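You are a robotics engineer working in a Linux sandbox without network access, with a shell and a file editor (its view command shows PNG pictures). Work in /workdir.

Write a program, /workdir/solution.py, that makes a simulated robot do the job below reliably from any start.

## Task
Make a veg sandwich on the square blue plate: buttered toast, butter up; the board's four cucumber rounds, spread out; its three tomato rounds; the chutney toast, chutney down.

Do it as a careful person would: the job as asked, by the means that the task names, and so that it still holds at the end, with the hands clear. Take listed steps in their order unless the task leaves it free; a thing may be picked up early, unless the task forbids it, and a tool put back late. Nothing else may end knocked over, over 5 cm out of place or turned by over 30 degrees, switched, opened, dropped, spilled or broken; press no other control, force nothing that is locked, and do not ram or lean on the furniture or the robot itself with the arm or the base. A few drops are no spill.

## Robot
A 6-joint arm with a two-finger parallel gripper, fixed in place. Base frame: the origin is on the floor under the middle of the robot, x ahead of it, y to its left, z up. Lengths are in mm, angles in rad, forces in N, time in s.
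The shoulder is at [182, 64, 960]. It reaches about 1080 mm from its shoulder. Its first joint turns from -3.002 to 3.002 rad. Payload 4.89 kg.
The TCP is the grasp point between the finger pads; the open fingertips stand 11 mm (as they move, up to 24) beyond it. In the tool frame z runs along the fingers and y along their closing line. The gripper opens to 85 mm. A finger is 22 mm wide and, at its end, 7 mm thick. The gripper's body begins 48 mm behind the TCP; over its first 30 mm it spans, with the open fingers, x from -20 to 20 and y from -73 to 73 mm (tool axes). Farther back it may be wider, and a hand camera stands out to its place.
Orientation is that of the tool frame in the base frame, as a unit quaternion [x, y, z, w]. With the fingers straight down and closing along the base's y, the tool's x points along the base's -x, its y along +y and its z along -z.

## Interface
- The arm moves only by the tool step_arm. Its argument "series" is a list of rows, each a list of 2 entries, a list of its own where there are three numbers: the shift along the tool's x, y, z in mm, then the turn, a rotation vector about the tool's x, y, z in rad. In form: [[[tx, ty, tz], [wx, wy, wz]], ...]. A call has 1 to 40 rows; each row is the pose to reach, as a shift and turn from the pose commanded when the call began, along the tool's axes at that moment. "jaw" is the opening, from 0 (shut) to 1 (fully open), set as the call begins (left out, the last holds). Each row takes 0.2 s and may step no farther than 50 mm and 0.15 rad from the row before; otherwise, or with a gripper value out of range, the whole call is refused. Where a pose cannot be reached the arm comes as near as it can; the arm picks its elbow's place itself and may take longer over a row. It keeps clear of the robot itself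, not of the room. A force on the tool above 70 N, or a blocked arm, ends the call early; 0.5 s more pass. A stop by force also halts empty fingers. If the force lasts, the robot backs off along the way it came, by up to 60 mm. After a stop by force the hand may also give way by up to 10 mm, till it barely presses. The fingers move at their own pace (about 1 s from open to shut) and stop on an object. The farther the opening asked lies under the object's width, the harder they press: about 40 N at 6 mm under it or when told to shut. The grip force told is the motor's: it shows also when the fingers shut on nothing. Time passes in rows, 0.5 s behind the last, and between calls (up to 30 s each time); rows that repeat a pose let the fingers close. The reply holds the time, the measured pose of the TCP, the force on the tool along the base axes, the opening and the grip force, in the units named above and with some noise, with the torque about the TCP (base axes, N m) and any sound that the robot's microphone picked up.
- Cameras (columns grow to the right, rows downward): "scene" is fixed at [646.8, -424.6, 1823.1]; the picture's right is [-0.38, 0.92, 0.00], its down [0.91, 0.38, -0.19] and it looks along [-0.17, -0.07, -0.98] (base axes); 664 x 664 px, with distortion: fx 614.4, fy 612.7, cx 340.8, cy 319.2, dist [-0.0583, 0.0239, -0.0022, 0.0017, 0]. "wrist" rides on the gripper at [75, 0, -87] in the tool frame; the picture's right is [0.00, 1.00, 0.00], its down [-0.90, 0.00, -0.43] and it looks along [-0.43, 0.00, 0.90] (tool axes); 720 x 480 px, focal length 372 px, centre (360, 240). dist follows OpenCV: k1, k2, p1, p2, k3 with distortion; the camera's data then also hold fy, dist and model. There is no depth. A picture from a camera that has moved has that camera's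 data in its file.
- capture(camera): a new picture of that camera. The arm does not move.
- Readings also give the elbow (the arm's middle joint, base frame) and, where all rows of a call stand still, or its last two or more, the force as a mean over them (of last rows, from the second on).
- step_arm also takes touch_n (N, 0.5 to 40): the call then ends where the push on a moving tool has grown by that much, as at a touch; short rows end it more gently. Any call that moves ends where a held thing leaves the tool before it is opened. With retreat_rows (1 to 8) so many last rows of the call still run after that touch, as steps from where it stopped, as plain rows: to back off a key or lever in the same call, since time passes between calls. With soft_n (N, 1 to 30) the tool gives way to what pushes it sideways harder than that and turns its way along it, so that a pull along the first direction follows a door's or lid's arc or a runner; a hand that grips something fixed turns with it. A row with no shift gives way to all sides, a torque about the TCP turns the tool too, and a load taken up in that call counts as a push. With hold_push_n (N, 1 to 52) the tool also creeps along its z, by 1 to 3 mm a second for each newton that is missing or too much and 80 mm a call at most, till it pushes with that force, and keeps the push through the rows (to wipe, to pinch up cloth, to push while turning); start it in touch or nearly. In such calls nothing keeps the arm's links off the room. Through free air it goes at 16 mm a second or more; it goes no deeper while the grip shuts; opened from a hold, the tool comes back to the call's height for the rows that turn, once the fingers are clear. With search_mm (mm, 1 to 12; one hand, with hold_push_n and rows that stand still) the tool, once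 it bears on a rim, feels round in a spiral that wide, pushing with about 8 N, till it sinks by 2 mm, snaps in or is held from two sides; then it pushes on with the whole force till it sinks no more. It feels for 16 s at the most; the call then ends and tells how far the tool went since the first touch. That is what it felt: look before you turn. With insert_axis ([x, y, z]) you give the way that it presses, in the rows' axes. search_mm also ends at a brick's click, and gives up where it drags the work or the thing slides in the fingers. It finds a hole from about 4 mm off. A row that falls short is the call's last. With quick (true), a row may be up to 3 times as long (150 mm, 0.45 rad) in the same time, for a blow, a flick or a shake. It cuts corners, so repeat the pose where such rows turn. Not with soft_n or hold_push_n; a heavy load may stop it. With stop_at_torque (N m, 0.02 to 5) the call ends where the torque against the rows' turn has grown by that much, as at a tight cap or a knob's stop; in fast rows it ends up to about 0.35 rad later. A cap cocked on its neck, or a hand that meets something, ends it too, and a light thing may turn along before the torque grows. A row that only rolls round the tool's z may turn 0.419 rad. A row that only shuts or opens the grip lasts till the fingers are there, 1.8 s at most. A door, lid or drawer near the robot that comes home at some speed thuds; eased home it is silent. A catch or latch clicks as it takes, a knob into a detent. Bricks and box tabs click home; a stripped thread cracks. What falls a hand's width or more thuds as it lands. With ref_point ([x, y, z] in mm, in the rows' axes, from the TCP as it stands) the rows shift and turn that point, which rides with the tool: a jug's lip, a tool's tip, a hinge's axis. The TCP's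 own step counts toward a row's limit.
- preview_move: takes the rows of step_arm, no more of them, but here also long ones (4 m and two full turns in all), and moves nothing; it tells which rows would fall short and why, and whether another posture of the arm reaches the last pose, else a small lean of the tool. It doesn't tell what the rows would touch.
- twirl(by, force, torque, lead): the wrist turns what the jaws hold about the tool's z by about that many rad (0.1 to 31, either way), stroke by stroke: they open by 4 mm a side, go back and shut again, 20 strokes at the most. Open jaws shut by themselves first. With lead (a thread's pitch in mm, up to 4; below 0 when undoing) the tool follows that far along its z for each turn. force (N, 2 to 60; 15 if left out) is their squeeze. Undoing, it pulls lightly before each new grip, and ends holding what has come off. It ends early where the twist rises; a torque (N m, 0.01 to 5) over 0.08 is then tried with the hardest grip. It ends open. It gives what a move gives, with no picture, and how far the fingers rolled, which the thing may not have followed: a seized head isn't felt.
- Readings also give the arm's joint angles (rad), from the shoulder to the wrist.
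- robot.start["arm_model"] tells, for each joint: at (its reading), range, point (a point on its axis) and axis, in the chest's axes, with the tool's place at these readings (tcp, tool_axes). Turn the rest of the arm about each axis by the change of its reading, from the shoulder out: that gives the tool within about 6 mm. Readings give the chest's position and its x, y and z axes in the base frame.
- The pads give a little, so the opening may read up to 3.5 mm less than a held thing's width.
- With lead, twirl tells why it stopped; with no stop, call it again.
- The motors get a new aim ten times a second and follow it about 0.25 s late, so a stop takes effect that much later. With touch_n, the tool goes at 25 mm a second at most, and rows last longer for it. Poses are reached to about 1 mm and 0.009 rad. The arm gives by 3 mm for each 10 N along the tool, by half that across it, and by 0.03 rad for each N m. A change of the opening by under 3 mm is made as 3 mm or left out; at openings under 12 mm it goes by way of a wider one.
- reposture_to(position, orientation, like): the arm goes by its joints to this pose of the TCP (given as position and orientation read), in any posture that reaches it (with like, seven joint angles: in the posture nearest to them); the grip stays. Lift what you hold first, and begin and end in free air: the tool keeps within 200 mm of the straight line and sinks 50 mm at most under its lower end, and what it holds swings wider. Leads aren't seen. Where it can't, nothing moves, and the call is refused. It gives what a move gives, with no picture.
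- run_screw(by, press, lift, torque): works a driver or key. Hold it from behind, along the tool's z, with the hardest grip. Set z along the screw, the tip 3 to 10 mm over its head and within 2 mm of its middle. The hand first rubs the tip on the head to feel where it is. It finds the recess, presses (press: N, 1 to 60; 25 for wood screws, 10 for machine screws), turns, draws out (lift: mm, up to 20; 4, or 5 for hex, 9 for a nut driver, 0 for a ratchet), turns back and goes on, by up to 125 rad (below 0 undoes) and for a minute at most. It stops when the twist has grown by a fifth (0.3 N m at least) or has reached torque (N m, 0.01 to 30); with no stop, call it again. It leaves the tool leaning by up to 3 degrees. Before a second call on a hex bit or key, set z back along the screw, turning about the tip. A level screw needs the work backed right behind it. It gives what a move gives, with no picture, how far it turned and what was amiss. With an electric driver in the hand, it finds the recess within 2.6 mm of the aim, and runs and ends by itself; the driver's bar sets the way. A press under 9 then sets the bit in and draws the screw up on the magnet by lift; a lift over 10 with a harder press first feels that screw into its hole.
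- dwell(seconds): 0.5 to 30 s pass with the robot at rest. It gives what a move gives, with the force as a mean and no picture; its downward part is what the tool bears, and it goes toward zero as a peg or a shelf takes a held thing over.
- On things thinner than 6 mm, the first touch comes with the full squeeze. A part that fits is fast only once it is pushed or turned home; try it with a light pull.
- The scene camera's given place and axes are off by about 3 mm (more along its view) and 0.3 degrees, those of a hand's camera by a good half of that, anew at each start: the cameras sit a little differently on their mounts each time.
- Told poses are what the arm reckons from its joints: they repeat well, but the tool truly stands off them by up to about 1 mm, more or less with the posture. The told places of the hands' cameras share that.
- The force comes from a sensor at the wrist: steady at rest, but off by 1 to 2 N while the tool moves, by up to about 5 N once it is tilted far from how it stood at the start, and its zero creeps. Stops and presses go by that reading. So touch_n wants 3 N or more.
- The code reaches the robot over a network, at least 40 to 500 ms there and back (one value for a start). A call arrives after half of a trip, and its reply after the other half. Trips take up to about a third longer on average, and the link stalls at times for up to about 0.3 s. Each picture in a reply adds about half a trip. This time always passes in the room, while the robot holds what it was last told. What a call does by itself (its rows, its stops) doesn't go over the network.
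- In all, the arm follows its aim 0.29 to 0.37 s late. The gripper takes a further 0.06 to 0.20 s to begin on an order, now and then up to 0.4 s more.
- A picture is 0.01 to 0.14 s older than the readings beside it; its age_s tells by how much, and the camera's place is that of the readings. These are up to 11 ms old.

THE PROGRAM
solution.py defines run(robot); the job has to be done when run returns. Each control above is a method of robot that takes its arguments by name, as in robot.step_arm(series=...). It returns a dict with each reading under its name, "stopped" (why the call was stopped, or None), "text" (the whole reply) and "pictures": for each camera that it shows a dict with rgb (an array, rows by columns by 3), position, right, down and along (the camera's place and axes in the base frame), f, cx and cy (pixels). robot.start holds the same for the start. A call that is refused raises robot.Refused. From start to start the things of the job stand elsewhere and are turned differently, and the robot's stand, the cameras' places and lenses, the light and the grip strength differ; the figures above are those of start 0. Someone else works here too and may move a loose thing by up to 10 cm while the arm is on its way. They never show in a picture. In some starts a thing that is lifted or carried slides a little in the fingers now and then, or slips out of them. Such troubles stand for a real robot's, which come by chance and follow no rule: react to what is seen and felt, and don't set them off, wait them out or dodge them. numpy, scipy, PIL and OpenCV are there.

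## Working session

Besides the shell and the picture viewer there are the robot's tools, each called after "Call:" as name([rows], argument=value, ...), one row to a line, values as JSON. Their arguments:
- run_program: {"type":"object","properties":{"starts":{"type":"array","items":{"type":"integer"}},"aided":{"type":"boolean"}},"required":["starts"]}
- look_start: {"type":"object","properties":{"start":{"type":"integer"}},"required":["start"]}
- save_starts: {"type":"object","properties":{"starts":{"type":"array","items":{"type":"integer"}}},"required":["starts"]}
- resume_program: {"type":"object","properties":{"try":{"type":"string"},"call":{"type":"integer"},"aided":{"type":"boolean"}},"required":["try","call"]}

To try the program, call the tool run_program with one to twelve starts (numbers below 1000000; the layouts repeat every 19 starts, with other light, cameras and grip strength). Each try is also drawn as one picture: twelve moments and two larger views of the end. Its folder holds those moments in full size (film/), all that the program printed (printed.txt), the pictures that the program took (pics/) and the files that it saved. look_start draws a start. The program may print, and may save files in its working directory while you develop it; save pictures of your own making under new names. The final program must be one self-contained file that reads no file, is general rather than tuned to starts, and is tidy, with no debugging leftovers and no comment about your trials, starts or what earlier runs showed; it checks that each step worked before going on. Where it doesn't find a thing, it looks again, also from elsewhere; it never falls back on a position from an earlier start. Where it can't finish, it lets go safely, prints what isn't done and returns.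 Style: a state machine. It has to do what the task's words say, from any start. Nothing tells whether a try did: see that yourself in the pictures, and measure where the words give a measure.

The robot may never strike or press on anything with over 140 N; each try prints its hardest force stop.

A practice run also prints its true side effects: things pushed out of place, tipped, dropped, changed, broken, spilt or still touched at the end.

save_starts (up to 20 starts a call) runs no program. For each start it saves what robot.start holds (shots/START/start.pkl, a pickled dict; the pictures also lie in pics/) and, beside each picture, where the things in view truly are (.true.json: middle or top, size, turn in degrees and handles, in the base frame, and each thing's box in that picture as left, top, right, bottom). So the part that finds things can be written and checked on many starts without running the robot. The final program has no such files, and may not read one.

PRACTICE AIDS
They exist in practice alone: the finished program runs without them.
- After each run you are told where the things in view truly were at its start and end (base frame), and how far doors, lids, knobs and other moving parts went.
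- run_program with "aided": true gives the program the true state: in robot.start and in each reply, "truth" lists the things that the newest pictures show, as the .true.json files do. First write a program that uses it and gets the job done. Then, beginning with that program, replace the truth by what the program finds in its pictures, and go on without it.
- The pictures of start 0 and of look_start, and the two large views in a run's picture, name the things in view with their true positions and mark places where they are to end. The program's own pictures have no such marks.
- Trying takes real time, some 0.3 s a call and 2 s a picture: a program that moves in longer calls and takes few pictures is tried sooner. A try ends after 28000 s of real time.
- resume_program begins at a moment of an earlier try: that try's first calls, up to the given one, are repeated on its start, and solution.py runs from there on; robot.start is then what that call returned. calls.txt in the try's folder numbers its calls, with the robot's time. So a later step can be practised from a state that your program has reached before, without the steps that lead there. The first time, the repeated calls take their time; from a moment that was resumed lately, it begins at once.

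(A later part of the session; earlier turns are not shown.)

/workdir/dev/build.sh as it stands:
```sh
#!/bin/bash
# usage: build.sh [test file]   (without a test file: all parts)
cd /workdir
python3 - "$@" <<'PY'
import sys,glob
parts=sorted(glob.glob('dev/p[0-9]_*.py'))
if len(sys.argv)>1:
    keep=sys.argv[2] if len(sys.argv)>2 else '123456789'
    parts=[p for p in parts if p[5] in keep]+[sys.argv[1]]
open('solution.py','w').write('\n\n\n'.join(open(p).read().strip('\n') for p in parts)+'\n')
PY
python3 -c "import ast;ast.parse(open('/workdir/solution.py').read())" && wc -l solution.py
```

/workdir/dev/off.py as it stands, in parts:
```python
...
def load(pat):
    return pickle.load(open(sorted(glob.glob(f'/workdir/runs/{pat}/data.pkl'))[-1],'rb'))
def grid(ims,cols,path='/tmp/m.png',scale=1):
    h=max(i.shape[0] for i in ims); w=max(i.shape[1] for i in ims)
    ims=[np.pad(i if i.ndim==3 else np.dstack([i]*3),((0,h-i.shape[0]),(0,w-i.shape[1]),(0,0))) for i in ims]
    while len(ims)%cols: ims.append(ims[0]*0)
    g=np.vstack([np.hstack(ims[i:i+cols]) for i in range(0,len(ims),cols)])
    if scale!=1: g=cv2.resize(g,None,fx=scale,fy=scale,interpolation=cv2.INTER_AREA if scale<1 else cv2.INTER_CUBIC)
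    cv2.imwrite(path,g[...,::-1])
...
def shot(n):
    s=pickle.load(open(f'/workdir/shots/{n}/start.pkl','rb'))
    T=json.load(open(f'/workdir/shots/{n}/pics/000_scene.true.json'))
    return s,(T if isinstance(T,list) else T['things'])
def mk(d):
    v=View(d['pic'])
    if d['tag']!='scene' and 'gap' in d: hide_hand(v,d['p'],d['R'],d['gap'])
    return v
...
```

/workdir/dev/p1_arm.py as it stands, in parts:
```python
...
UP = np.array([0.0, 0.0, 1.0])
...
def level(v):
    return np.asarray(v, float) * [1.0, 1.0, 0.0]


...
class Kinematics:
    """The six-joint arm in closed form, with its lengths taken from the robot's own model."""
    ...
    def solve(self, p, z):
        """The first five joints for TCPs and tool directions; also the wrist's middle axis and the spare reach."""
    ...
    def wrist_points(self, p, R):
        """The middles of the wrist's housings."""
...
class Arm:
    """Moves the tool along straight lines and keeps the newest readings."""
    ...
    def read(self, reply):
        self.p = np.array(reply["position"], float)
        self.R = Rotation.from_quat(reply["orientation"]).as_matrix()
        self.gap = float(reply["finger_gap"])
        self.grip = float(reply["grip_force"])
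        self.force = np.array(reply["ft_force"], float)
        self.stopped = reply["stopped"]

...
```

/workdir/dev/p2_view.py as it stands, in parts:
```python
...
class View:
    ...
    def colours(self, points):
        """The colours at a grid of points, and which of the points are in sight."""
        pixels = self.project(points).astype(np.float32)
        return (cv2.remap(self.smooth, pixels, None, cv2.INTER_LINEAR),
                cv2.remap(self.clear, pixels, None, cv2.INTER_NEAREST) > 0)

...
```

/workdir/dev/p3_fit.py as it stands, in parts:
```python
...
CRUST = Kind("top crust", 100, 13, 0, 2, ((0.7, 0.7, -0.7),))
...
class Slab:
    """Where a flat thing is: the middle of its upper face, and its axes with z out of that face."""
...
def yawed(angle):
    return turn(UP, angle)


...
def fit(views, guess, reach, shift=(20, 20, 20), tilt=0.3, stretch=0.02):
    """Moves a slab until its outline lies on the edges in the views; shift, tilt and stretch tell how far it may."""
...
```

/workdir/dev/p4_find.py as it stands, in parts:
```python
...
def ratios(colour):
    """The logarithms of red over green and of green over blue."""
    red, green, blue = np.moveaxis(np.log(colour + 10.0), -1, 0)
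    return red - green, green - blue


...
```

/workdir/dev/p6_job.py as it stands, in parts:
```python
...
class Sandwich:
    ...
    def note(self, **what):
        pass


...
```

```bash
cd /workdir; cat dev/p6_job.py
```

```text
# ------------------------------------------------------------------- the job

BUTTERED, CHUTNEY = "buttered toast", "chutney toast"
SLOPES = {BUTTERED: (0.49, 0.66), CHUTNEY: (0.33, 0.56)}
# Where the rounds go, from the middle of the toast: forward (the way the toasts are laid) and to the left.
SPOTS = {CUCUMBER: ((25, 25), (25, -25), (-25, 25), (-25, -25)),
         TOMATO: ((13.5, 23.8), (13.5, -23.8), (-27.5, 0))}


class State(Enum):
    FIND_PLATE = auto()
    SURVEY = auto()
    CHOOSE = auto()
    TAKE_TOAST = auto()
    LAY_TOAST = auto()
    CHECK_TOAST = auto()
    TAKE_ROUND = auto()
    LAY_ROUND = auto()
    CHECK_ROUNDS = auto()
    END = auto()


class Sandwich:
    """One method for each state; it returns the next state or raises Trouble."""

    PATIENCE = 6

    def __init__(self, robot):
        self.robot, self.arm, self.room = robot, Arm(robot), None
        self.gauged = False
        self.laying_yaw = None
        self.held = self.spread_side = None
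        self.mistaken, self.tried_grips = [], []

    def run(self):
        state, troubles, progress = State.FIND_PLATE, [], 0
        while state is not State.END:
            try:
                state = getattr(self, state.name.lower())()
            except Trouble as trouble:
                troubles.append(str(trouble))
                self.let_go()
                state = State.SURVEY if self.room else State.FIND_PLATE
            if self.room and len(self.room.stack) > progress:
                troubles, progress = [], len(self.room.stack)
            if len(troubles) >= self.PATIENCE:
                state = State.END
        self.withdraw()
        if self.to_do():
            print(f"Not done: {', '.join(self.to_do())}. The last trouble: {troubles[-1]}.")

    # ---- what is done and what is next

    def laid(self, kind):
        return [slab for slab in self.room.stack if slab.kind is kind] if self.room else []

    def wanted(self, kind):
        return len(SPOTS[kind]) - len(self.laid(kind))

    def to_do(self):
        steps = [BUTTERED] + ["cucumber round"] * 4 + ["tomato round"] * 3 + [CHUTNEY]
        return steps[len(self.room.stack) if self.room else 0:]

    @property
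    def toast_name(self):
        return CHUTNEY if self.room.stack else BUTTERED

    @property
    def round_kind(self):
        return CUCUMBER if self.wanted(CUCUMBER) else TOMATO

    @property
    def forward(self):
        base = self.room.stack[0] if self.room.stack else self.room.plate
        wish = bearing(self.room.plate.R[:, 0]) + self.laying_yaw
        return heading(wish + wrap(bearing(base.R[:, 0]) - wish, np.pi / 2))

    def layer_floor(self, kind):
        """The middle of the surface on which the next thing of a kind comes to lie."""
        room = self.room
        if not room.stack:
            return room.plate.top - UP * PLATE_DEPTH
        under = {CUCUMBER: (), TOMATO: (CUCUMBER,), TOAST: (CUCUMBER, TOMATO)}[kind]
        return room.stack[0].top + UP * sum(layer.thick for layer in under)

    def spots(self, kind):
        axes = np.array([self.forward, np.cross(UP, self.forward)])
        return self.layer_floor(kind) + np.array(SPOTS[kind]) @ axes

    # ---- moving and looking

    def travel(self, p, R, gap=None, load=(), via=(), speed=40.0):
        """Goes to a pose along the lowest way that clears everything."""
        arm, relief = self.arm, self.room.rough_relief()
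        points = np.vstack([hand_points(max(arm.gap, gap or 0)), np.reshape(load, (-1, 3))])

        def raised(place, axes, height):
            place = place + UP * max(0, height - place[2])
            for _ in range(10):
                if not arm.kin.reaches(place, axes, spare=2):
                    place = place - 8 * unit(level(place - arm.kin.base))
            return place, axes

        for height in min(arm.p[2], p[2]) + np.arange(0, 301, 15):
            ends = raised(arm.p, arm.R, height), raised(p, R, height)
            places, axes = (np.array(part) for part in zip(*arm.path(*ends, shift=15)))
            if relief.clearance(places, axes, points).min() > 15:
                break
        corners = [end for end, given in zip(ends, (arm.p, p)) if end[0][2] > given[2] + 1]
        self.go([*corners, (p, R), *via], gap=gap, shift=speed)

    def go(self, poses, **how):
        stopped = self.arm.through(poses, **how)
        if stopped or np.linalg.norm(self.arm.p - poses[-1][0]) > 4:
            raise Trouble(f"the arm did not get where it should ({self.arm.stopped or 'out of reach'})")

    def look(self, target, distance, baseline, **how):
        """Two pictures of a target from either side."""
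        places, R = plan_look(self.arm, self.room, target, distance, baseline, **how)
        views = []
        for place in places:
            self.travel(place, R, gap=FULL_GAP)
            views.append(self.arm.picture())
        return views

    def track_plate(self, views):
        """Follows the plate, which may have been moved since it was last seen."""
        room = self.room
        found = fit(views, room.plate, 5.0, (10, 10, 0), tilt=0, stretch=0)
        if found.score < 0.6:
            guesses = find_boxes(views, PLATE, plate_blue, room.plate.top, 260, room.plate.top[2])
            fits = [fit(views, guess, 8.0, (10, 10, 0), tilt=0, stretch=0) for guess in guesses[:2]]
            found = max(fits + [found], key=lambda plate: plate.score)
        if found.score < 0.5:
            return False
        room.move_plate(found)
        return True

    def let_go(self):
        arm = self.arm
        self.held = self.spread_side = None
        arm.set_gap(min(FULL_GAP, arm.gap + 8))
        arm.move(arm.p - 40 * arm.R[:, 2] + 20 * UP)

    def withdraw(self):
        if self.room:
            arm, plate = self.arm, self.room.plate
            inward = unit(level(arm.kin.base - plate.top))
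            arm.move(arm.p + UP * max(0, self.room.table + 200 - arm.p[2]) + 30 * inward)

    # ---- states

    def find_plate(self):
        arm = self.arm
        for swing in (0.0, 0.6, -1.2):
            if swing:
                spin = yawed(swing)
                arm.move(arm.kin.base + spin @ (arm.p - arm.kin.base) + 30 * UP, spin @ arm.R)
            for camera in ("scene", "wrist"):
                plate = sight_plate(arm.picture(camera))
                if plate:
                    self.room = Room(plate)
                    return State.SURVEY
        raise Trouble("the blue plate is not to be seen")

    def survey(self):
        room, arm = self.room, self.arm
        views = self.look(room.plate.top, 340, 180)
        if not self.gauged:
            room.plate = fit(views, room.plate, 20.0, (30, 30, 30), stretch=0)
            room.plate = fit(views, room.plate, 4.0, stretch=0)
            if room.plate.score < 0.5:
                self.room = None
                raise Trouble("the plate is not where it was seen")
            room.table = room.plate.top[2] - PLATE.thick - PLATE.length / 2 * np.sin(room.plate.tilt) * (room.plate.tilt > 0.025)
            if room.plate.tilt <= 0.025:
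                room.plate.R = yawed(bearing(room.plate.R[:, 0]))
        elif not self.track_plate(views):
            raise Trouble("the plate is not where it was seen")
        scene = arm.picture("scene")
        seen = sight_plate(scene)
        if seen:
            scene.place += room.plate.top - seen.top
        boards = find_boxes([scene, *views], BOARD, pale_wood, room.plate.top, 560, room.table + BOARD.thick)
        if not boards:
            raise Trouble("the board is not to be seen")
        views += self.look(boards[0].top, 410, 220, across=boards[0].R[:, 0])
        board = fit(views, boards[0], 10.0, (20, 20, 0), tilt=0, stretch=0)
        room.board = board
        if not self.gauged:
            self.gauge(views + [scene])
        crusts = find_boxes([scene, *views], CRUST, crust_orange, room.plate.top, 380, room.table + 109, 0.25)
        room.toasts = crusts[:2 - len(self.laid(TOAST))]
        if room.toasts and not room.rack:
            room.rack = Slab(RACK, level(np.mean([crust.top for crust in room.toasts], axis=0)) + UP * (room.table + RACK.thick),
                             room.toasts[0].R)
        room.loose = []
        for kind in SPOTS:
            middle = (room.plate.top + board.top) / 2
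            found = find_rounds([scene, *views], kind, middle, 460, room.table + 14)
            for piece in found:
                away = min(board.outside(piece.top), room.plate.outside(piece.top))
                piece.score *= float(np.interp(away, [110, 230], [1, 0]))
                if room.rack and room.rack.outside(piece.top) < 25:
                    piece.score *= 0.2
                if any(np.linalg.norm(level(piece.top - slab.top)) < 12 for slab in self.laid(kind) + self.mistaken):
                    piece.score = 0
            room.loose += sorted((piece for piece in found if piece.score > 0.1), key=lambda piece: -piece.score)[:self.wanted(kind)]
        room.map_clutter(views)
        return State.CHOOSE

    def gauge(self, views):
        """Touches the plate's floor, to learn how far off the hand camera's heights are."""
        arm, room = self.arm, self.room
        floor, gap = room.plate.top - UP * PLATE_DEPTH, 30.0
        R = orientations(-UP[None], 24)
        p = floor + UP * tip_reach(gap)
        R = R[np.argmin(np.where(arm.kin.reaches(p, R), rolling(arm, p, R), np.inf))]
        self.travel(p + 130 * UP, R, gap=gap, via=[(p + 8 * UP, R)])
        if not arm.move(p - 8 * UP, R, shift=2, touch=3):
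            raise Trouble("the plate is not at the height where it was seen")
        error = arm.p[2] - p[2] + 0.5
        self.go([(p + 60 * UP, R)])
        arm.camera_error -= error
        room.table += error
        for slab in room.things():
            slab.top = slab.top + UP * error
        for view in views:
            view.place += UP * error
        self.gauged = True

    def choose(self):
        if not self.to_do():
            return State.END
        return State.TAKE_TOAST if self.to_do()[0] in SLOPES else State.TAKE_ROUND

    def take_toast(self):
        arm, room, name = self.arm, self.room, self.toast_name
        if not room.toasts:
            raise Trouble("no toast is to be seen in the rack")
        middle = np.mean([crust.top for crust in room.toasts], axis=0)
        views = self.look(middle - 30 * UP, 230, 230, across=room.toasts[0].R[:, 1])
        guesses = find_boxes(views, CRUST, crust_orange, middle, 180, middle[2], 0.25)[:len(room.toasts)]
        room.toasts = [fit(views, guess, 4.0, (5, 5, 5), tilt=0, stretch=0) for guess in guesses]
        faces = [(spread_signs(views, crust), crust) for crust in room.toasts]
        if not faces:
            raise Trouble(f"the {name} is not in the rack")
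        signs, crust = (max if name == CHUTNEY else min)(faces, key=lambda face: face[0]["green"].max())
        spread = crust.R[:, 1] * (1 - 2 * np.argmax(signs["green" if name == CHUTNEY else "pale"]))
        self.note(faces=[f[0] for f in faces], crust=crust, spread=spread)

        if self.laying_yaw is None:
            options = []
            for yaw in np.arange(4) * np.pi / 2:
                self.laying_yaw = yaw
                clear = max(laying_clearance(arm, room, plan_laying(self.layer_floor(TOAST), self.forward, side, SLOPES[name])) for side in (-1, 1))
                options.append((min(clear, 3) + 5 * self.forward @ unit(level(room.plate.top - arm.kin.base)), clear, yaw))
            self.laying_yaw = max(options)[2]
            self.note(options=options)

        p = crust.top + UP * (tip_reach(TOAST_GAP) - GRIP_DEPTH)
        options = []
        for way in (-1, 1):
            R = axes_from(-UP, spread * way)
            side = way if name == BUTTERED else -way
            poses = plan_laying(self.layer_floor(TOAST), self.forward, side, SLOPES[name])
            hanging = axes_from(-UP, self.forward * side)
            if arm.kin.reaches(p, R) and arm.kin.reaches(poses[0][0] + 100 * UP, hanging):
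                options.append((min(laying_clearance(arm, room, poses), 3) - 0.1 * rolling(arm, p, R), way, side))
        if not options:
            raise Trouble(f"the {name} is out of reach")
        _, way, self.spread_side = max(options)
        R = axes_from(-UP, spread * way)
        self.travel(p + 45 * UP, R, gap=32.0)
        self.go([(p, R)], shift=5, touch=4)
        if not arm.pinch(13.6, 10.6, 1.4):
            raise Trouble(f"the fingers did not find the {name}")
        room.toasts = [other for other in room.toasts if other is not crust]
        self.go([(p + 62 * UP, R)], shift=12)
        return State.LAY_TOAST

    def lay_toast(self):
        arm, room, name, side = self.arm, self.room, self.toast_name, self.spread_side
        forward, floor = self.forward, self.layer_floor(TOAST)
        (p, R), lowered, out = plan_laying(floor, forward, side, SLOPES[name])
        over = p + UP * 70
        slopes = np.linspace(np.pi / 2, SLOPES[name][0], 6)
        tilting = [(over + UP * 60 * np.sin(slope - slopes[-1]), axes_from(forward * np.cos(slope) - UP * np.sin(slope), forward * side + UP * side))
                   for slope in slopes]
        self.travel(*tilting[0], load=toast_points(), via=tilting[1:], speed=25)
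        self.note(view=arm.picture(), scene=arm.picture("scene"))
        if arm.mean_grip(0.5) < 0.5:
            raise Trouble(f"the {name} slipped out of the fingers")
        self.go([(p + 10 * UP, R)], shift=20)
        arm.move(p + (1.5 if name == BUTTERED else -3) * UP, R, shift=2.5, touch=3)
        arm.set_gap(TOAST_RELEASE)
        self.spread_side = None
        arm.move(*lowered, shift=5, rotation=0.04, touch=4)
        arm.move(*out, shift=4)
        self.go([(out[0] - 30 * forward + 70 * UP, out[1])])
        return State.CHECK_TOAST

    def check_toast(self):
        room, name = self.room, self.toast_name
        top = self.layer_floor(TOAST) + UP * TOAST.thick
        room.stack.append(Slab(TOAST, top, yawed(bearing(self.forward))))
        views = self.look(top, 260, 150)
        guess = room.stack.pop()
        self.track_plate(views)
        toast = fit(views, guess, 12.0, (15, 15, 3), tilt=0.05, stretch=0)
        self.note(toast=toast, off=toast.top - top)
        room.stack.append(Slab(TOAST, level(toast.top) + UP * top[2], yawed(bearing(toast.R[:, 0]))))
        return State.CHOOSE

    def take_round(self):
        arm, room, kind = self.arm, self.room, self.round_kind
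        choices = [piece for piece in room.loose if piece.kind is kind]
        if not choices:
            raise Trouble(f"a {kind.name} round is not to be seen")
        guess = min(choices, key=lambda piece: np.linalg.norm(piece.top - room.plate.top))
        views = self.look(guess.top, 185, 130)
        near = find_rounds(views, kind, guess.top, 60, guess.top[2])
        start = min([piece for piece in near if piece.score > 0.3] or [guess], key=lambda piece: np.linalg.norm(piece.top - guess.top))
        piece = fit_round(views, start)
        self.note(piece=piece)
        if piece.score < 0.4:
            self.mistaken.append(guess)
            raise Trouble(f"a {kind.name} round is not where it was seen")
        room.loose = [piece if other is guess else other for other in room.loose]
        p, R, gap = plan_grip(arm, room, piece, self.tried_grips)
        self.tried_grips.append(R[:, 1])
        self.travel(p - 40 * R[:, 2], R, gap=gap, via=[(p - 14 * R[:, 2], R)])
        if arm.move(p, R, shift=2.5, touch=3.5):
            self.note(touched=arm.p - p)
            if np.linalg.norm(arm.p - p) > 3:
                raise Trouble(f"the fingers met something on their way to a {kind.name} round")
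            arm.move(arm.p - 1.2 * R[:, 2], R)
        if not arm.pinch(kind.width + 1.6, kind.width - 5, 1.0):
            raise Trouble(f"the fingers did not find a {kind.name} round")
        self.held = Slab(kind, (piece.top - arm.p) @ arm.R * [1, 0, 1], arm.R.T @ piece.R)
        self.note(gap=arm.gap, grip=arm.grip, lean=np.degrees(angle_between(R[:, 2], -UP)), held=self.held)
        room.loose = [other for other in room.loose if other is not piece]
        self.go([(p - 30 * R[:, 2], R)], shift=10)
        return State.LAY_ROUND

    def lay_round(self):
        arm, room, kind = self.arm, self.room, self.held.kind
        spot = self.free_spot(kind)
        p, R = plan_release(arm, room, self.held, spot)
        self.travel(p + 30 * UP, R, load=self.held.middle + [[0, 0, 12]], speed=25)
        view = arm.picture()
        seen = fit([view], Slab(kind, arm.p + arm.R @ self.held.top, arm.R @ self.held.R), 5.0, (4, 4, 1), tilt=0.1)
        self.note(seen=seen, slid=(seen.top - arm.p) @ arm.R - self.held.top)
        if arm.mean_grip(0.4) < 0.3 and seen.score < 0.5:
            raise Trouble(f"a {kind.name} round slipped out of the fingers")
        self.go([(p + 8 * UP, R)], shift=15)
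        arm.move(p, R, shift=2.5, touch=3)
        arm.set_gap(arm.gap + 6)
        self.held = None
        self.go([(arm.p + 30 * UP, R)], shift=15)
        self.tried_grips = []
        room.stack.append(Slab(kind, spot + UP * kind.thick))
        return State.CHECK_ROUNDS

    def free_spot(self, kind):
        laid = [slab.top for slab in self.laid(kind)]
        return next(spot for spot in self.spots(kind) if all(np.linalg.norm(level(spot - top)) > 20 for top in laid))

    def check_rounds(self):
        room = self.room
        last = room.stack[-1]
        views = self.look(self.layer_floor(last.kind), 230, 130)
        self.track_plate(views)
        found = fit_round(views, last)
        self.note(found=found, off=found.top - last.top)
        if found.score > 0.4:
            room.stack[-1] = found
        return State.CHOOSE

    def note(self, **what):
        pass


def spread_signs(views, crust):
    """How green and how pale the middle of each face of an upright toast is: first the face that the crust's y leaves."""
    green, pale = np.zeros(2), np.zeros(2)
    patch = np.stack(np.meshgrid(np.linspace(-25, 25, 21), np.linspace(20, 42, 9)), -1) @ [crust.R[:, 0], -UP]
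    for index, side in enumerate((1, -1)):
        outward = crust.R[:, 1] * side
        view = max(views, key=lambda view: (view.place - crust.top) @ outward)
        colour, seen = view.colours(crust.top + outward * TOAST.thick / 2 + patch)
        warm, _ = ratios(np.median(colour[seen], axis=0))
        green[index], pale[index] = -warm, -warm
    return {"green": green, "pale": pale}


def run(robot):
    Sandwich(robot).run()
```

Call:
run_program(starts=[22], aided=true)

```text
start 22: the program ran to its end; ended at 242 s after 179 calls; force stops 0; side effects: none; picture: runs/017_start22/film.png
truly, at the start (base frame, mm): buttered toast middle [118.0, -464.0, 816.0], turned 176.0 degrees; cucumber round middle [729.0, -430.0, 775.0], turned -128.0 degrees; cucumber round middle [542.0, -550.0, 775.0], turned 63.0 degrees; cucumber round middle [537.0, -431.0, 775.0], turned 10.0 degrees; cucumber round middle [446.0, -458.0, 774.0], turned 171.0 degrees; tomato round middle [642.0, -534.0, 776.0], turned 163.0 degrees; tomato round middle [418.0, -545.0, 764.0], turned 170.0 degrees; tomato round middle [736.0, -574.0, 776.0], turned 88.0 degrees; chutney toast middle [114.0, -520.0, 816.0], turned 176.0 degrees; square blue plate middle [296.0, -468.0, 764.0], turned 2.0 degrees; pale wooden board middle [595.0, -495.0, 766.0], turned 180.0 degrees
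truly, at the end (base frame, mm): buttered toast middle [295.0, -467.0, 771.0], turned -176.0 degrees; cucumber round middle [729.0, -430.0, 775.0], turned -128.0 degrees; cucumber round middle [542.0, -550.0, 775.0], turned 63.0 degrees; cucumber round middle [537.0, -431.0, 775.0], turned 10.0 degrees; cucumber round middle [446.0, -458.0, 774.0], turned 171.0 degrees; tomato round middle [642.0, -534.0, 776.0], turned 163.0 degrees; tomato round middle [418.0, -545.0, 764.0], turned 170.0 degrees; tomato round middle [736.0, -574.0, 776.0], turned 88.0 degrees; chutney toast middle [296.0, -473.0, 784.0], turned 3.0 degrees; square blue plate middle [296.0, -468.0, 764.0], turned 2.0 degrees; bread slice middle [232.0, -738.0, 786.0]; bread slice middle [230.0, -741.0, 773.0]; plate of spare bread middle [230.0, -740.0, 769.0], turned 40.0 degrees; block of soft butter middle [439.0, -715.0, 777.0]; steel butter dish middle [440.0, -715.0, 767.0], turned 0.0 degrees; steel chutney spoon middle [79.0, -738.0, 766.0], turned 84.0 degrees
Not done: buttered toast, cucumber round, cucumber round, cucumber round, cucumber round, tomato round, tomato round, tomato round, chutney toast. The last trouble: the fingers did not find the buttered toast.
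troubles: ['the arm did not get where it should (out of reach)', 'the arm did not get where it should (out of reach)', 'the fingers did not find the buttered toast', 'the fingers did not find the buttered toast', 'the fingers did not find the buttered toast', 'the fingers did not find the buttered toast']
```

```bash
cd /workdir; cat runs/017_start22/log.txt; ls runs/017_start22
```

```text
#0 find_plate (pic 0)
#1 survey (pic 1)
      #12 stopped: stopped in row 7: the force on the tool changed by as much as was asked; the commanded pose now lies on the row's line, as far along as the tool got F=[0.1, 0.3, 0.8] p=[295.5, -471.5, 788.5]
    table=760.53 cam=-0.91
    plate=plate[295.9, -471.1, 765.0] t0 y2 s1.00  <err [-0.1, -3.1, 1.0] t0 y2>
    board=board[595.1, -496.5, 766.5] t0 y0 s0.56  <err [0.1, -1.5, 0.5] t0 y180>
    toasts=[top c[120.9, -463.6, 869.5] t0 y174 s0.85, top c[118.4, -521.1, 869.5] t0 y174 s0.81]
    loose=[c[734, -430]0.98, c[540, -434]0.86, c[544, -552]0.85, c[656, -662]0.64, t[740, -574]0.94, t[644, -540]0.71, t[420, -548]0.56]
#13 take_toast (pic 6)
    faces=[{green=[-0.07, -0.1] pale=[-0.07, -0.1]}, {green=[-0.09, 0.13] pale=[-0.09, 0.13]}] crust=top c[119.3, -466.7, 868.7] t0 y176 s0.68 spread=[-0.07, -1.0, -0.0]  <err [1.3, -2.7, 0.2] t90 y176>
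    options=[[-69.69, -71.81, 0.00], [-1.53, 10.89, 1.57], [0.88, 10.89, 3.14], [7.53, 10.89, 4.71]]
#35 lay_toast (pic 8)
    
  !! TROUBLE the arm did not get where it should (out of reach)
#41 survey (pic 10)
    table=760.53 cam=-0.91
    plate=plate[296.4, -470.2, 765.0] t0 y1 s0.00  <err [0.4, -2.2, 1.0] t0 y2>
    board=board[595.3, -496.3, 766.5] t0 y0 s0.56  <err [0.3, -1.3, 0.5] t0 y180>
    toasts=[top c[116.4, -520.2, 869.5] t0 y174 s2.33]
    loose=[c[734, -429]0.99, c[538, -431]0.86, c[544, -551]0.85, c[448, -463]0.74, t[740, -575]0.93, t[640, -537]0.68, t[420, -547]0.49]
#50 take_toast (pic 15)
    faces=[{green=[-0.1, 0.15] pale=[-0.1, 0.15]}] crust=top c[114.8, -523.2, 869.2] t0 y176 s0.61 spread=[0.07, 1.0, 0.0]  <err [0.8, -3.2, 0.7] t90 y176>
#68 lay_toast (pic 17)
    
  !! TROUBLE the arm did not get where it should (out of reach)
#74 survey (pic 19)
    table=760.53 cam=-0.91
    plate=plate[295.0, -467.3, 765.0] t0 y1 s0.00  <err [-1.0, 0.7, 1.0] t0 y2>
    board=board[593.7, -497.1, 766.5] t0 y-0 s0.49  <err [-1.3, -2.1, 0.5] t0 y180>
    toasts=[top c[375.0, -657.3, 869.5] t0 y84 s0.44, top c[265.0, -612.3, 869.5] t0 y156 s0.44]
    loose=[c[730, -430]0.99, c[538, -430]0.97, c[448, -456]0.91, c[544, -550]0.89, t[738, -574]0.85, t[640, -534]0.83, t[424, -544]0.51]
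#83 take_toast (pic 24)
    faces=[{green=[-0.71, 0.16] pale=[-0.71, 0.16]}] crust=top c[332.1, -725.2, 868.8] t0 y97 s0.19 spread=[0.99, 0.12, -0.0]  <err [36.1, -252.2, 32.3] t0 y3>
  !! TROUBLE the fingers did not find the buttered toast
#99 survey (pic 26)
    table=760.53 cam=-0.91
    plate=plate[294.3, -469.5, 765.0] t0 y2 s0.00  <err [-1.7, -1.5, 1.0] t0 y2>
    board=board[592.2, -496.1, 766.5] t0 y-0 s0.72  <err [-2.8, -1.1, 0.5] t0 y180>
    toasts=[top c[259.3, -627.0, 869.5] t0 y0 s0.60, top c[366.8, -657.0, 869.5] t0 y96 s0.46]
    loose=[c[731, -431]0.98, c[537, -431]0.97, c[543, -551]0.92, c[447, -457]0.86, t[737, -575]0.85, t[639, -535]0.84, t[417, -549]0.56]
#108 take_toast (pic 31)
    faces=[{green=[0.0, 0.1] pale=[0.0, 0.1]}] crust=top c[286.4, -727.5, 869.9] t0 y90 s0.24 spread=[1.0, -0.0, 0.0]  <err [-9.6, -254.5, 33.4] t0 y3>
  !! TROUBLE the fingers did not find the buttered toast
#126 survey (pic 33)
    table=760.53 cam=-0.91
    plate=plate[294.2, -469.7, 765.0] t0 y1 s0.00  <err [-1.8, -1.7, 1.0] t0 y2>
    board=board[592.7, -496.6, 766.5] t0 y-0 s0.81  <err [-2.3, -1.6, 0.5] t0 y180>
    toasts=[top c[259.2, -627.2, 869.5] t0 y0 s0.63, top c[369.2, -657.2, 869.5] t0 y96 s0.44]
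    loose=[c[731, -431]0.99, c[535, -433]0.87, c[443, -457]0.85, c[541, -551]0.82, t[737, -575]0.86, t[637, -539]0.66, t[419, -547]0.56]
#135 take_toast (pic 38)
    faces=[{green=[-0.27, 0.16] pale=[-0.27, 0.16]}] crust=top c[293.0, -712.9, 870.2] t0 y89 s0.12 spread=[1.0, -0.01, -0.0]  <err [-3.0, -239.9, 33.7] t0 y3>
  !! TROUBLE the fingers did not find the buttered toast
#151 survey (pic 40)
    table=760.53 cam=-0.91
    plate=plate[294.1, -469.9, 765.0] t0 y1 s0.00  <err [-1.9, -1.9, 1.0] t0 y2>
    board=board[592.2, -496.0, 766.5] t0 y0 s0.68  <err [-2.8, -1.0, 0.5] t0 y180>
    toasts=[top c[259.1, -627.4, 869.5] t0 y0 s0.66, top c[371.6, -672.4, 869.5] t0 y90 s0.42]
    loose=[c[731, -429]0.99, c[535, -433]0.86, c[445, -457]0.86, c[541, -551]0.82, t[737, -575]0.85, t[637, -537]0.66, t[417, -547]0.56]
#160 take_toast (pic 45)
    faces=[{green=[-0.04, 0.18] pale=[-0.04, 0.18]}] crust=top c[289.2, -730.1, 869.9] t0 y86 s0.18 spread=[1.0, -0.07, 0.0]  <err [-6.8, -257.1, 33.4] t0 y3>
  !! TROUBLE the fingers did not find the buttered toast
calls.txt
data.pkl
film
film.png
log.txt
pics
printed.txt
solution.py
```

View /workdir/runs/017_start22/film.png

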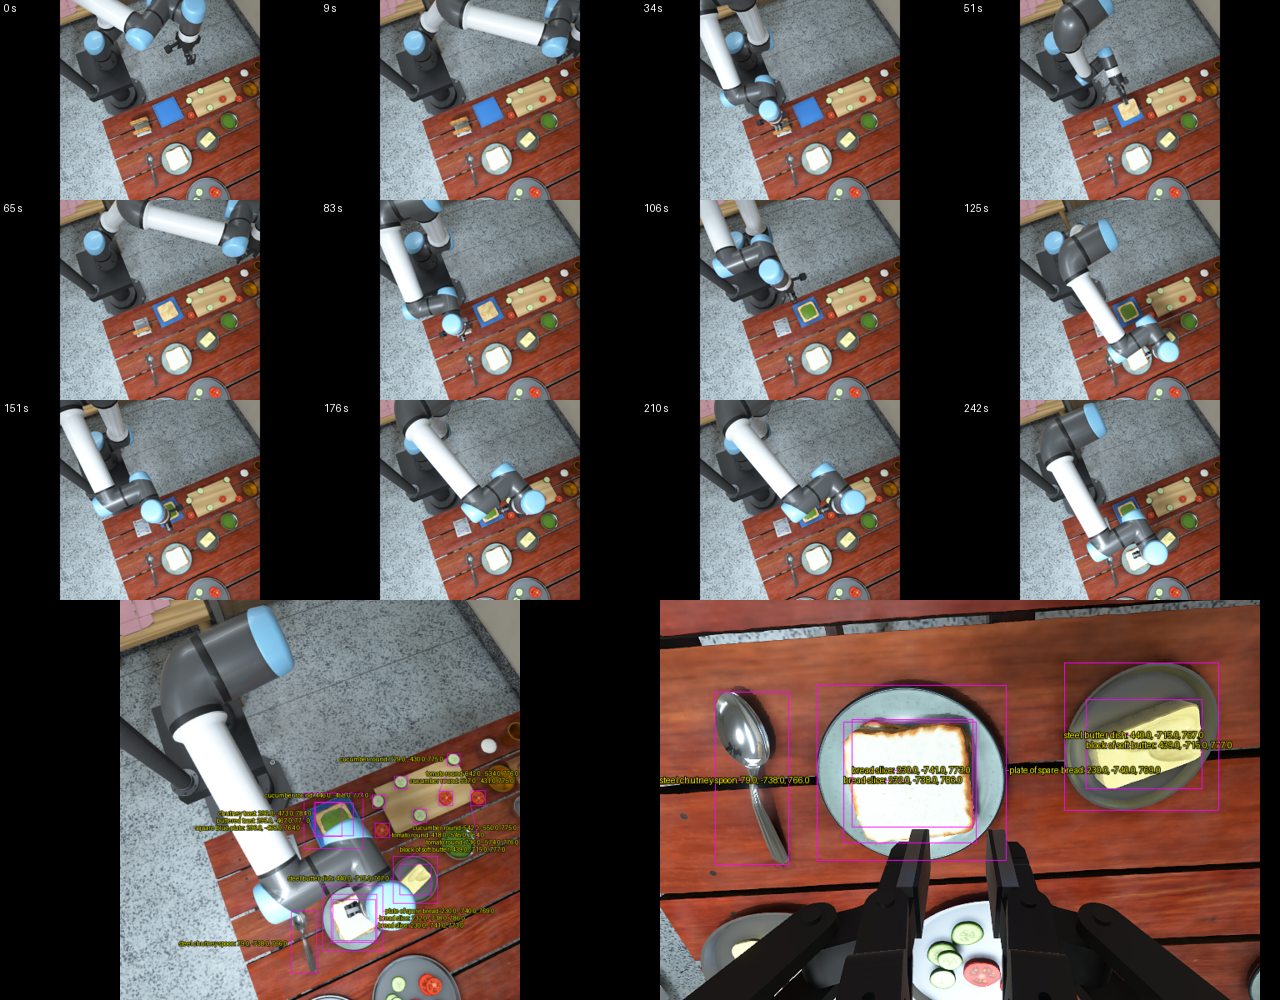

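```bash
cd /workdir; sed -n 1,45p runs/017_start22/calls.txt | cut -c1-260; cat > /tmp/a.py <<'E'
exec(open('/workdir/dev/off.py').read())
D=load('017_start22')
grid([d['pic']['rgb'][:480] for d in [D[i] for i in (1,2,4,5,6,7,8,15,16)]],3,scale=0.62)
E
python3 /tmp/a.py
```

```text
1 0.1 s capture
2 1.6 s step_arm
3 1.7 s capture
4 3.4 s step_arm
5 3.4 s capture
6 3.5 s capture
7 6.9 s step_arm
8 7.0 s capture
9 9.0 s step_arm
10 9.1 s capture
11 13.0 s step_arm
12 14.9 s step_arm
13 16.0 s step_arm
14 19.8 s step_arm
15 19.8 s capture
16 21.8 s step_arm
17 21.8 s capture
18 25.9 s step_arm
19 28.3 s step_arm
20 29.6 s step_arm
21 30.6 s step_arm
22 31.6 s step_arm
23 32.7 s step_arm
24 33.9 s step_arm
25 35.0 s step_arm
26 36.0 s step_arm
27 37.1 s dwell
28 38.1 s step_arm
29 39.2 s step_arm
30 40.2 s step_arm
31 41.3 s step_arm
32 42.3 s dwell
33 43.4 s dwell
34 44.4 s dwell
35 46.3 s step_arm
36 50.6 s step_arm
37 50.7 s capture
38 50.8 s capture
39 52.2 s step_arm
40 53.3 s step_arm
41 54.4 s step_arm
42 57.3 s step_arm
43 57.3 s capture
44 59.1 s step_arm
45 59.1 s capture
```

View /tmp/m.png

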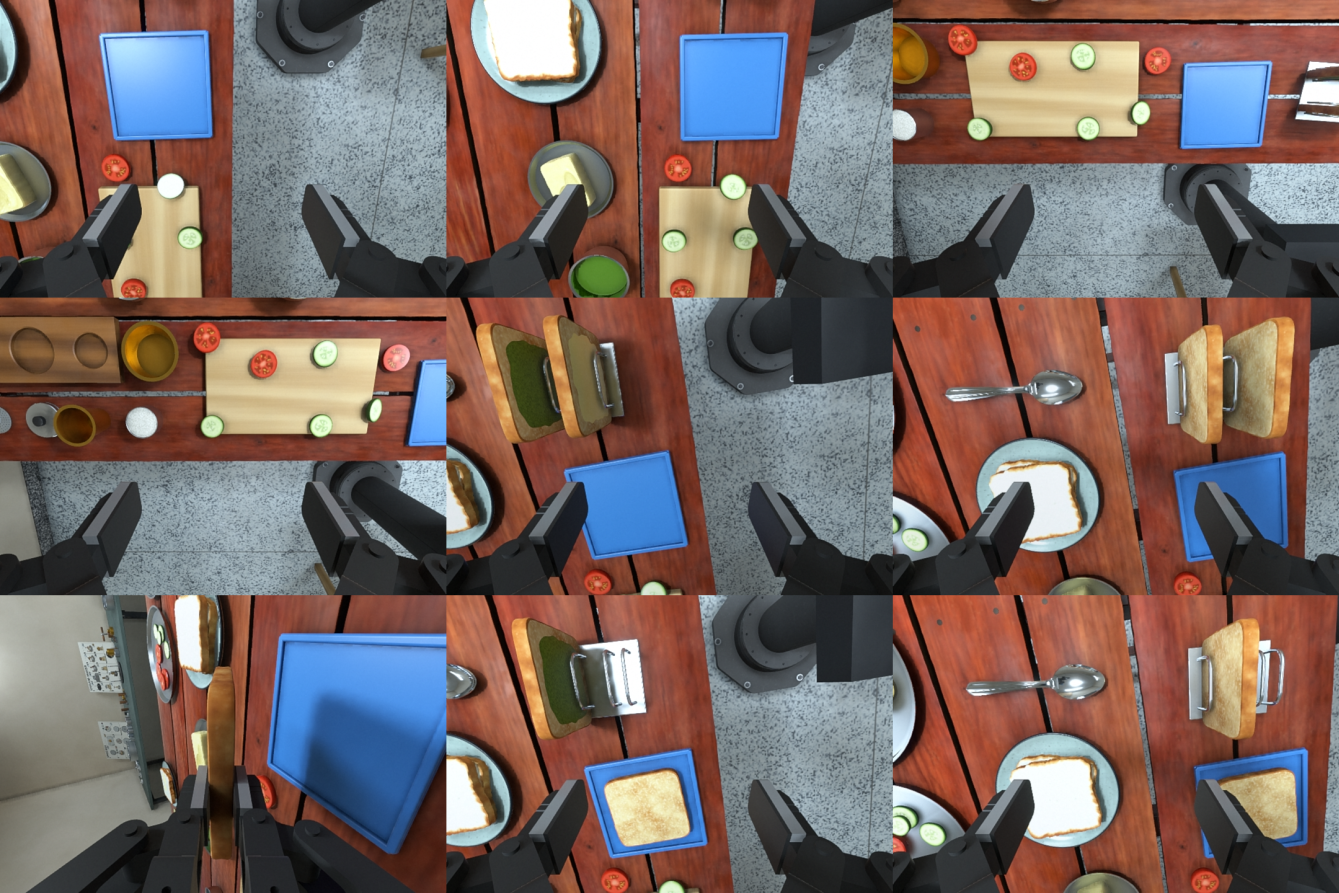

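```bash
cd /workdir; cat > /tmp/t.py <<'E'
def run(robot):
    arm=Arm(robot)
    print(arm.p, arm.R.round(2), robot.start['text'][:900])
    r=robot.preview_move(series=[[(arm.R.T@np.array([0,0,-20.*k])).tolist(),[0,0,0]] for k in (1,2,3,3.5)])
    print({k:v for k,v in r.items() if k!='pictures'})
    r=robot.step_arm(series=[[(arm.R.T@np.array([0,0,-20.*k])).tolist(),[0,0,0]] for k in (1,2,3)])
    print(r['text'], r['position'], r.keys())
E
dev/build.sh /tmp/t.py 12
```

```text
307 solution.py
```

Call:
resume_program(try="017_start22", call=36)

```text
start 22: the program ran to its end; ended at 52 s after 2 calls; force stops 0; side effects: sw buttered is still touched; picture: runs/018_start22/film.png
truly, at the start (base frame, mm): buttered toast middle [118.0, -464.0, 816.0], turned 176.0 degrees; cucumber round middle [729.0, -430.0, 775.0], turned -128.0 degrees; cucumber round middle [542.0, -550.0, 775.0], turned 63.0 degrees; cucumber round middle [537.0, -431.0, 775.0], turned 10.0 degrees; cucumber round middle [446.0, -458.0, 774.0], turned 171.0 degrees; tomato round middle [642.0, -534.0, 776.0], turned 163.0 degrees; tomato round middle [418.0, -545.0, 764.0], turned 170.0 degrees; tomato round middle [736.0, -574.0, 776.0], turned 88.0 degrees; chutney toast middle [114.0, -520.0, 816.0], turned 176.0 degrees; square blue plate middle [296.0, -468.0, 764.0], turned 2.0 degrees; pale wooden board middle [595.0, -495.0, 766.0], turned 180.0 degrees
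truly, at the end (base frame, mm): buttered toast middle [295.0, -476.0, 816.0], turned -178.0 degrees; cucumber round middle [729.0, -430.0, 775.0], turned -128.0 degrees; cucumber round middle [542.0, -550.0, 775.0], turned 63.0 degrees; cucumber round middle [537.0, -431.0, 775.0], turned 10.0 degrees; cucumber round middle [446.0, -458.0, 774.0], turned 171.0 degrees; tomato round middle [642.0, -534.0, 776.0], turned 163.0 degrees; tomato round middle [418.0, -545.0, 764.0], turned 170.0 degrees; tomato round middle [736.0, -574.0, 776.0], turned 88.0 degrees; chutney toast middle [114.0, -520.0, 816.0], turned 176.0 degrees; square blue plate middle [296.0, -468.0, 764.0], turned 2.0 degrees; toast rack middle [116.0, -492.0, 784.0], turned 176.0 degrees; pale wooden board middle [595.0, -495.0, 766.0], turned 180.0 degrees; bread slice middle [232.0, -738.0, 786.0]; bread slice middle [230.0, -741.0, 773.0]; plate of spare bread middle [230.0, -740.0, 769.0], turned 40.0 degrees; block of soft butter middle [439.0, -715.0, 777.0]
[ 294.9 -426.   894.5] [[-1.   -0.01  0.03]
 [-0.03  0.47 -0.88]
 [-0.   -0.88 -0.47]] time_s: 50.6
position: [294.9, -426.0, 894.5]
orientation: [-0.011, 0.858, -0.514, 0.009]
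ft_force: [3.6, -3.3, 4.2]
torque: [0.77, 0.28, -0.39]
finger_gap: 12.0
grip_force: 1.9
joint angles: [-1.194, 0.586, 0.0, 2.562, 4.201, 1.874, -1.396]
elbow: [152.9, -216.0, 1314.0]
joints allow a turn about the tool's z of: [4.363, -1.571]
chest position: [0.1, -0.1, 960.1]
chest axes: [[1.0, 0.0, 0.0], [0.0, 1.0, 0.0], [0.0, 0.0, 1.0]]
{'stopped': None, 'text': "would fall short: row 3, 4 (row 3: the arm would meet the robot's body; short by 10.0 mm and 0.0 rad; no clear posture reaches the last pose from here; it does with the tool turned by [-0.262, 0.0, 0.0] rad about the base axes)", 'would fall short': "row 3, 4 (row 3: the arm would meet the robot's body; short by 10.0 mm and 0.0 rad; no clear posture reaches the last pose from here; it does with the tool turned by [-0.262, 0.0, 0.0] rad about the base axes)"}
time_s: 51.9
position: [294.9, -426.6, 843.1]
orientation: [-0.011, 0.858, -0.514, 0.009]
ft_force: [3.4, -2.4, 4.0]
torque: [0.67, 0.27, -0.37]
finger_gap: 12.0
grip_force: 1.4
joint angles: [-1.196, 0.801, 0.0, 2.527, 4.383, 1.873, -1.398]
elbow: [179.2, -280.9, 1256.0]
out of reach, approached as far as the arm can: row 3 (row 3: the arm would meet the robot's body; short by 10.0 mm and 0.0 rad)
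joints allow a turn about the tool's z of: [4.363, -1.571]
chest position: [0.1, -0.1, 960.1]
chest axes: [[1.0, 0.0, 0.0], [0.0, 1.0, 0.0], [0.0, 0.0, 1.0]] [294.9, -426.6, 843.1] dict_keys(['stopped', 'text', 'time_s', 'position', 'orientation', 'ft_force', 'torque', 'finger_gap', 'grip_force', 'joint angles', 'elbow', 'out of reach, approached as far as the arm can', "joints allow a turn about the tool's z of", 'chest position', 'chest axes', 'pictures'])
```

```bash
cd /workdir; cat > /tmp/a.py <<'E'
exec(open('/workdir/dev/off.py').read())
D=load('017_start22')
vs=[mk(D[i]) for i in (6,7)]
ims=[]
for t in D[6]['truth']:
    if 'toast' in t['name'] and 'rack' not in t['name']:
        print({k:v for k,v in t.items()})
        crust=Slab(CRUST,np.array(t['centre'])+UP*52.5,yawed(np.radians(t['yaw'])))
        crust=fit(vs,crust,4.0,(5,5,5),tilt=0,stretch=0)
        patch=np.stack(np.meshgrid(np.arange(-55,55,.33),np.arange(-3,107,.33)),-1)@[crust.R[:,0],-UP]
        for side in (1,-1):
            o=crust.R[:,1]*side
            v=max(vs,key=lambda v:(v.place-crust.top)@o)
            c,_=v.colours(crust.top+o*6.5+patch); ims.append(c.astype(np.uint8))
grid(ims,4)
E
python3 /tmp/a.py
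```

```text
{'name': 'buttered toast', 'centre': [118.0, -464.0, 816.0], 'size': [105.0, 105.0, 13.0], 'yaw': 176.0, 'tilt': 90, 'foot_top_z': [764.0, 869.0]}
{'name': 'chutney toast', 'centre': [114.0, -520.0, 816.0], 'size': [105.0, 105.0, 13.0], 'yaw': 176.0, 'tilt': 90, 'foot_top_z': [764.0, 869.0]}
```

View /tmp/m.png

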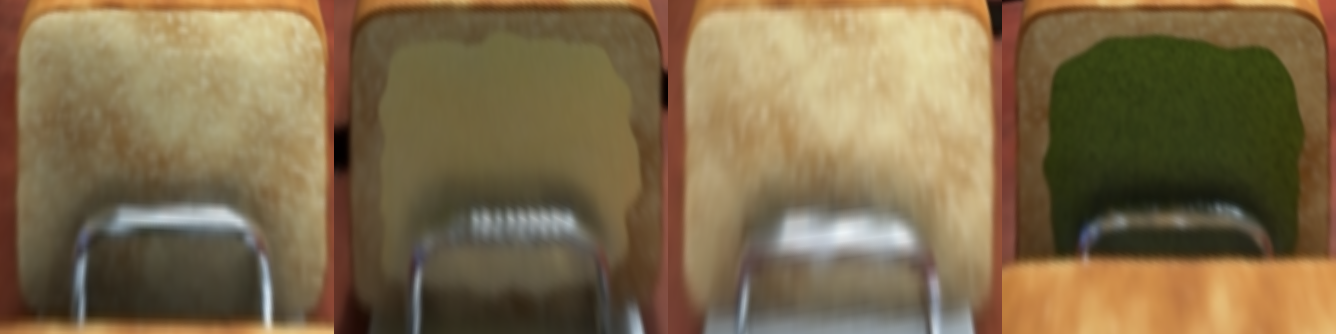

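```bash
cd /workdir
cat > /tmp/a.py <<'E'
exec(open('/workdir/dev/off.py').read())
for n in (3,0,13,5):
    s,T=shot(n); k=Kinematics(s); print(n,k.base.round(),[ (t['name'][:6],t['centre']) for t in T if 'square' in t['name']])
s,T=shot(3); k=Kinematics(s)
p=np.array([294.9,-426.6,843.1]);R=Rotation.from_quat([-0.011, 0.858, -0.514, 0.009]).as_matrix()
print(k.wrist_points(p,R).round(), k.solve(p,R[:,2])[0], k.tool,k.neck,k.offset)
for n in range(19):
    s,T=shot(n); k=Kinematics(s)
    g=lambda w:[t for t in T if w in t['name']][0]
    print(n,k.base.round(),'plate',g('square')['centre'][:2],g('square')['yaw'],'r',np.linalg.norm(level(g('square')['centre']-k.base)).round(),'rack',g('buttered')['centre'][:2], 'r',np.linalg.norm(level(g('buttered')['centre']-k.base)).round())
D=load('017_start22')
vs=[mk(D[i]) for i in (6,7)]
for t in D[6]['truth']:
    if 'toast' in t['name'] and 'rack' not in t['name']:
        crust=Slab(CRUST,np.array(t['centre'])+UP*52.5,yawed(np.radians(t['yaw'])))
        crust=fit(vs,crust,4.0,(5,5,5),tilt=0,stretch=0)
        patch=np.stack(np.meshgrid(np.arange(-28,28.1,1),np.arange(18,46,1)),-1)@[crust.R[:,0],-UP]
        for side in (1,-1):
            o=crust.R[:,1]*side
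            v=max(vs,key=lambda v:(v.place-crust.top)@o)
            c,_=v.colours(crust.top+o*6.5+patch)
            out=[]
            for m in (np.log(c[...,1]+10),np.log(c[...,2]+10),ratios(c)[0],sum(ratios(c))):
                b=cv2.GaussianBlur(m,(0,0),1.2)-cv2.GaussianBlur(m,(0,0),4); out.append(np.median(np.abs(b)))
            print(t['name'],side,np.round(out,4),np.round(ratios(np.median(c,axis=(0,1))),2))
E
python3 /tmp/a.py
```

```text
3 [ 60.   0. 960.] [('square', [296.0, -468.0, 764.0])]
0 [ 60.   0. 960.] [('square', [444.0, -601.0, 764.0])]
13 [ 60.   0. 960.] [('square', [430.0, 547.0, 764.0])]
5 [ 60.  -0. 960.] [('square', [431.0, -501.0, 764.0])]
[[ 290. -275.  924.]
 [ 288. -213.  957.]
 [ 270. -167.  870.]
 [ 146. -216.  870.]] [-1.19500626  0.80167756  2.5263489   4.38180405  1.87400478] 242.02506 100.07123999999996 134.02149000000003
0 [ 60.   0. 960.] plate [444.0, -601.0] -174.0 r 713.0 rack [231.0, -554.0] r 580.0
1 [ 60.   0. 960.] plate [499.0, -641.0] 179.0 r 777.0 rack [333.0, -634.0] r 690.0
2 [ 60.  -0. 960.] plate [337.0, -529.0] 172.0 r 597.0 rack [146.0, -524.0] r 531.0
3 [ 60.   0. 960.] plate [296.0, -468.0] 2.0 r 524.0 rack [118.0, -464.0] r 468.0
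4 [ 60.   0. 960.] plate [409.0, -467.0] 86.0 r 583.0 rack [230.0, -463.0] r 493.0
5 [ 60.  -0. 960.] plate [431.0, -501.0] -179.0 r 623.0 rack [285.0, -417.0] r 474.0
6 [ 60.  -0. 960.] plate [390.0, -555.0] -180.0 r 646.0 rack [220.0, -507.0] r 532.0
7 [ 60.   0. 960.] plate [290.0, -655.0] 180.0 r 694.0 rack [125.0, -581.0] r 585.0
8 [ 60.   0. 960.] plate [500.0, -504.0] -179.0 r 669.0 rack [316.0, -424.0] r 495.0
9 [ 60.   0. 960.] plate [386.0, -533.0] -118.0 r 625.0 rack [196.0, -531.0] r 548.0
10 [ 60.   0. 960.] plate [482.0, -512.0] -106.0 r 664.0 rack [318.0, -511.0] r 573.0
11 [ 60.  -0. 960.] plate [307.0, -459.0] -180.0 r 521.0 rack [139.0, -367.0] r 375.0
12 [ 60.   0. 960.] plate [363.0, -558.0] 179.0 r 635.0 rack [166.0, -509.0] r 520.0
13 [ 60.   0. 960.] plate [430.0, 547.0] 3.0 r 660.0 rack [636.0, 508.0] r 768.0
14 [ 60.   0. 960.] plate [454.0, -511.0] -97.0 r 645.0 rack [282.0, -482.0] r 531.0
15 [ 60.  -0. 960.] plate [340.0, -455.0] 180.0 r 534.0 rack [153.0, -400.0] r 411.0
16 [ 60.   0. 960.] plate [326.0, -553.0] 90.0 r 614.0 rack [142.0, -502.0] r 509.0
17 [ 60.  -0. 960.] plate [418.0, -474.0] 27.0 r 594.0 rack [251.0, -459.0] r 497.0
18 [ 60.   0. 960.] plate [350.0, -558.0] -96.0 r 629.0 rack [167.0, -555.0] r 565.0
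buttered toast 1 [0.0166 0.0249 0.0065 0.0155] [0.07 0.3 ]
buttered toast -1 [0.0021 0.0045 0.0017 0.0045] [0.1  0.42]
chutney toast 1 [0.0133 0.0196 0.0058 0.0128] [0.1  0.28]
chutney toast -1 [0.0094 0.0101 0.002  0.0065] [-0.13  0.83]
```

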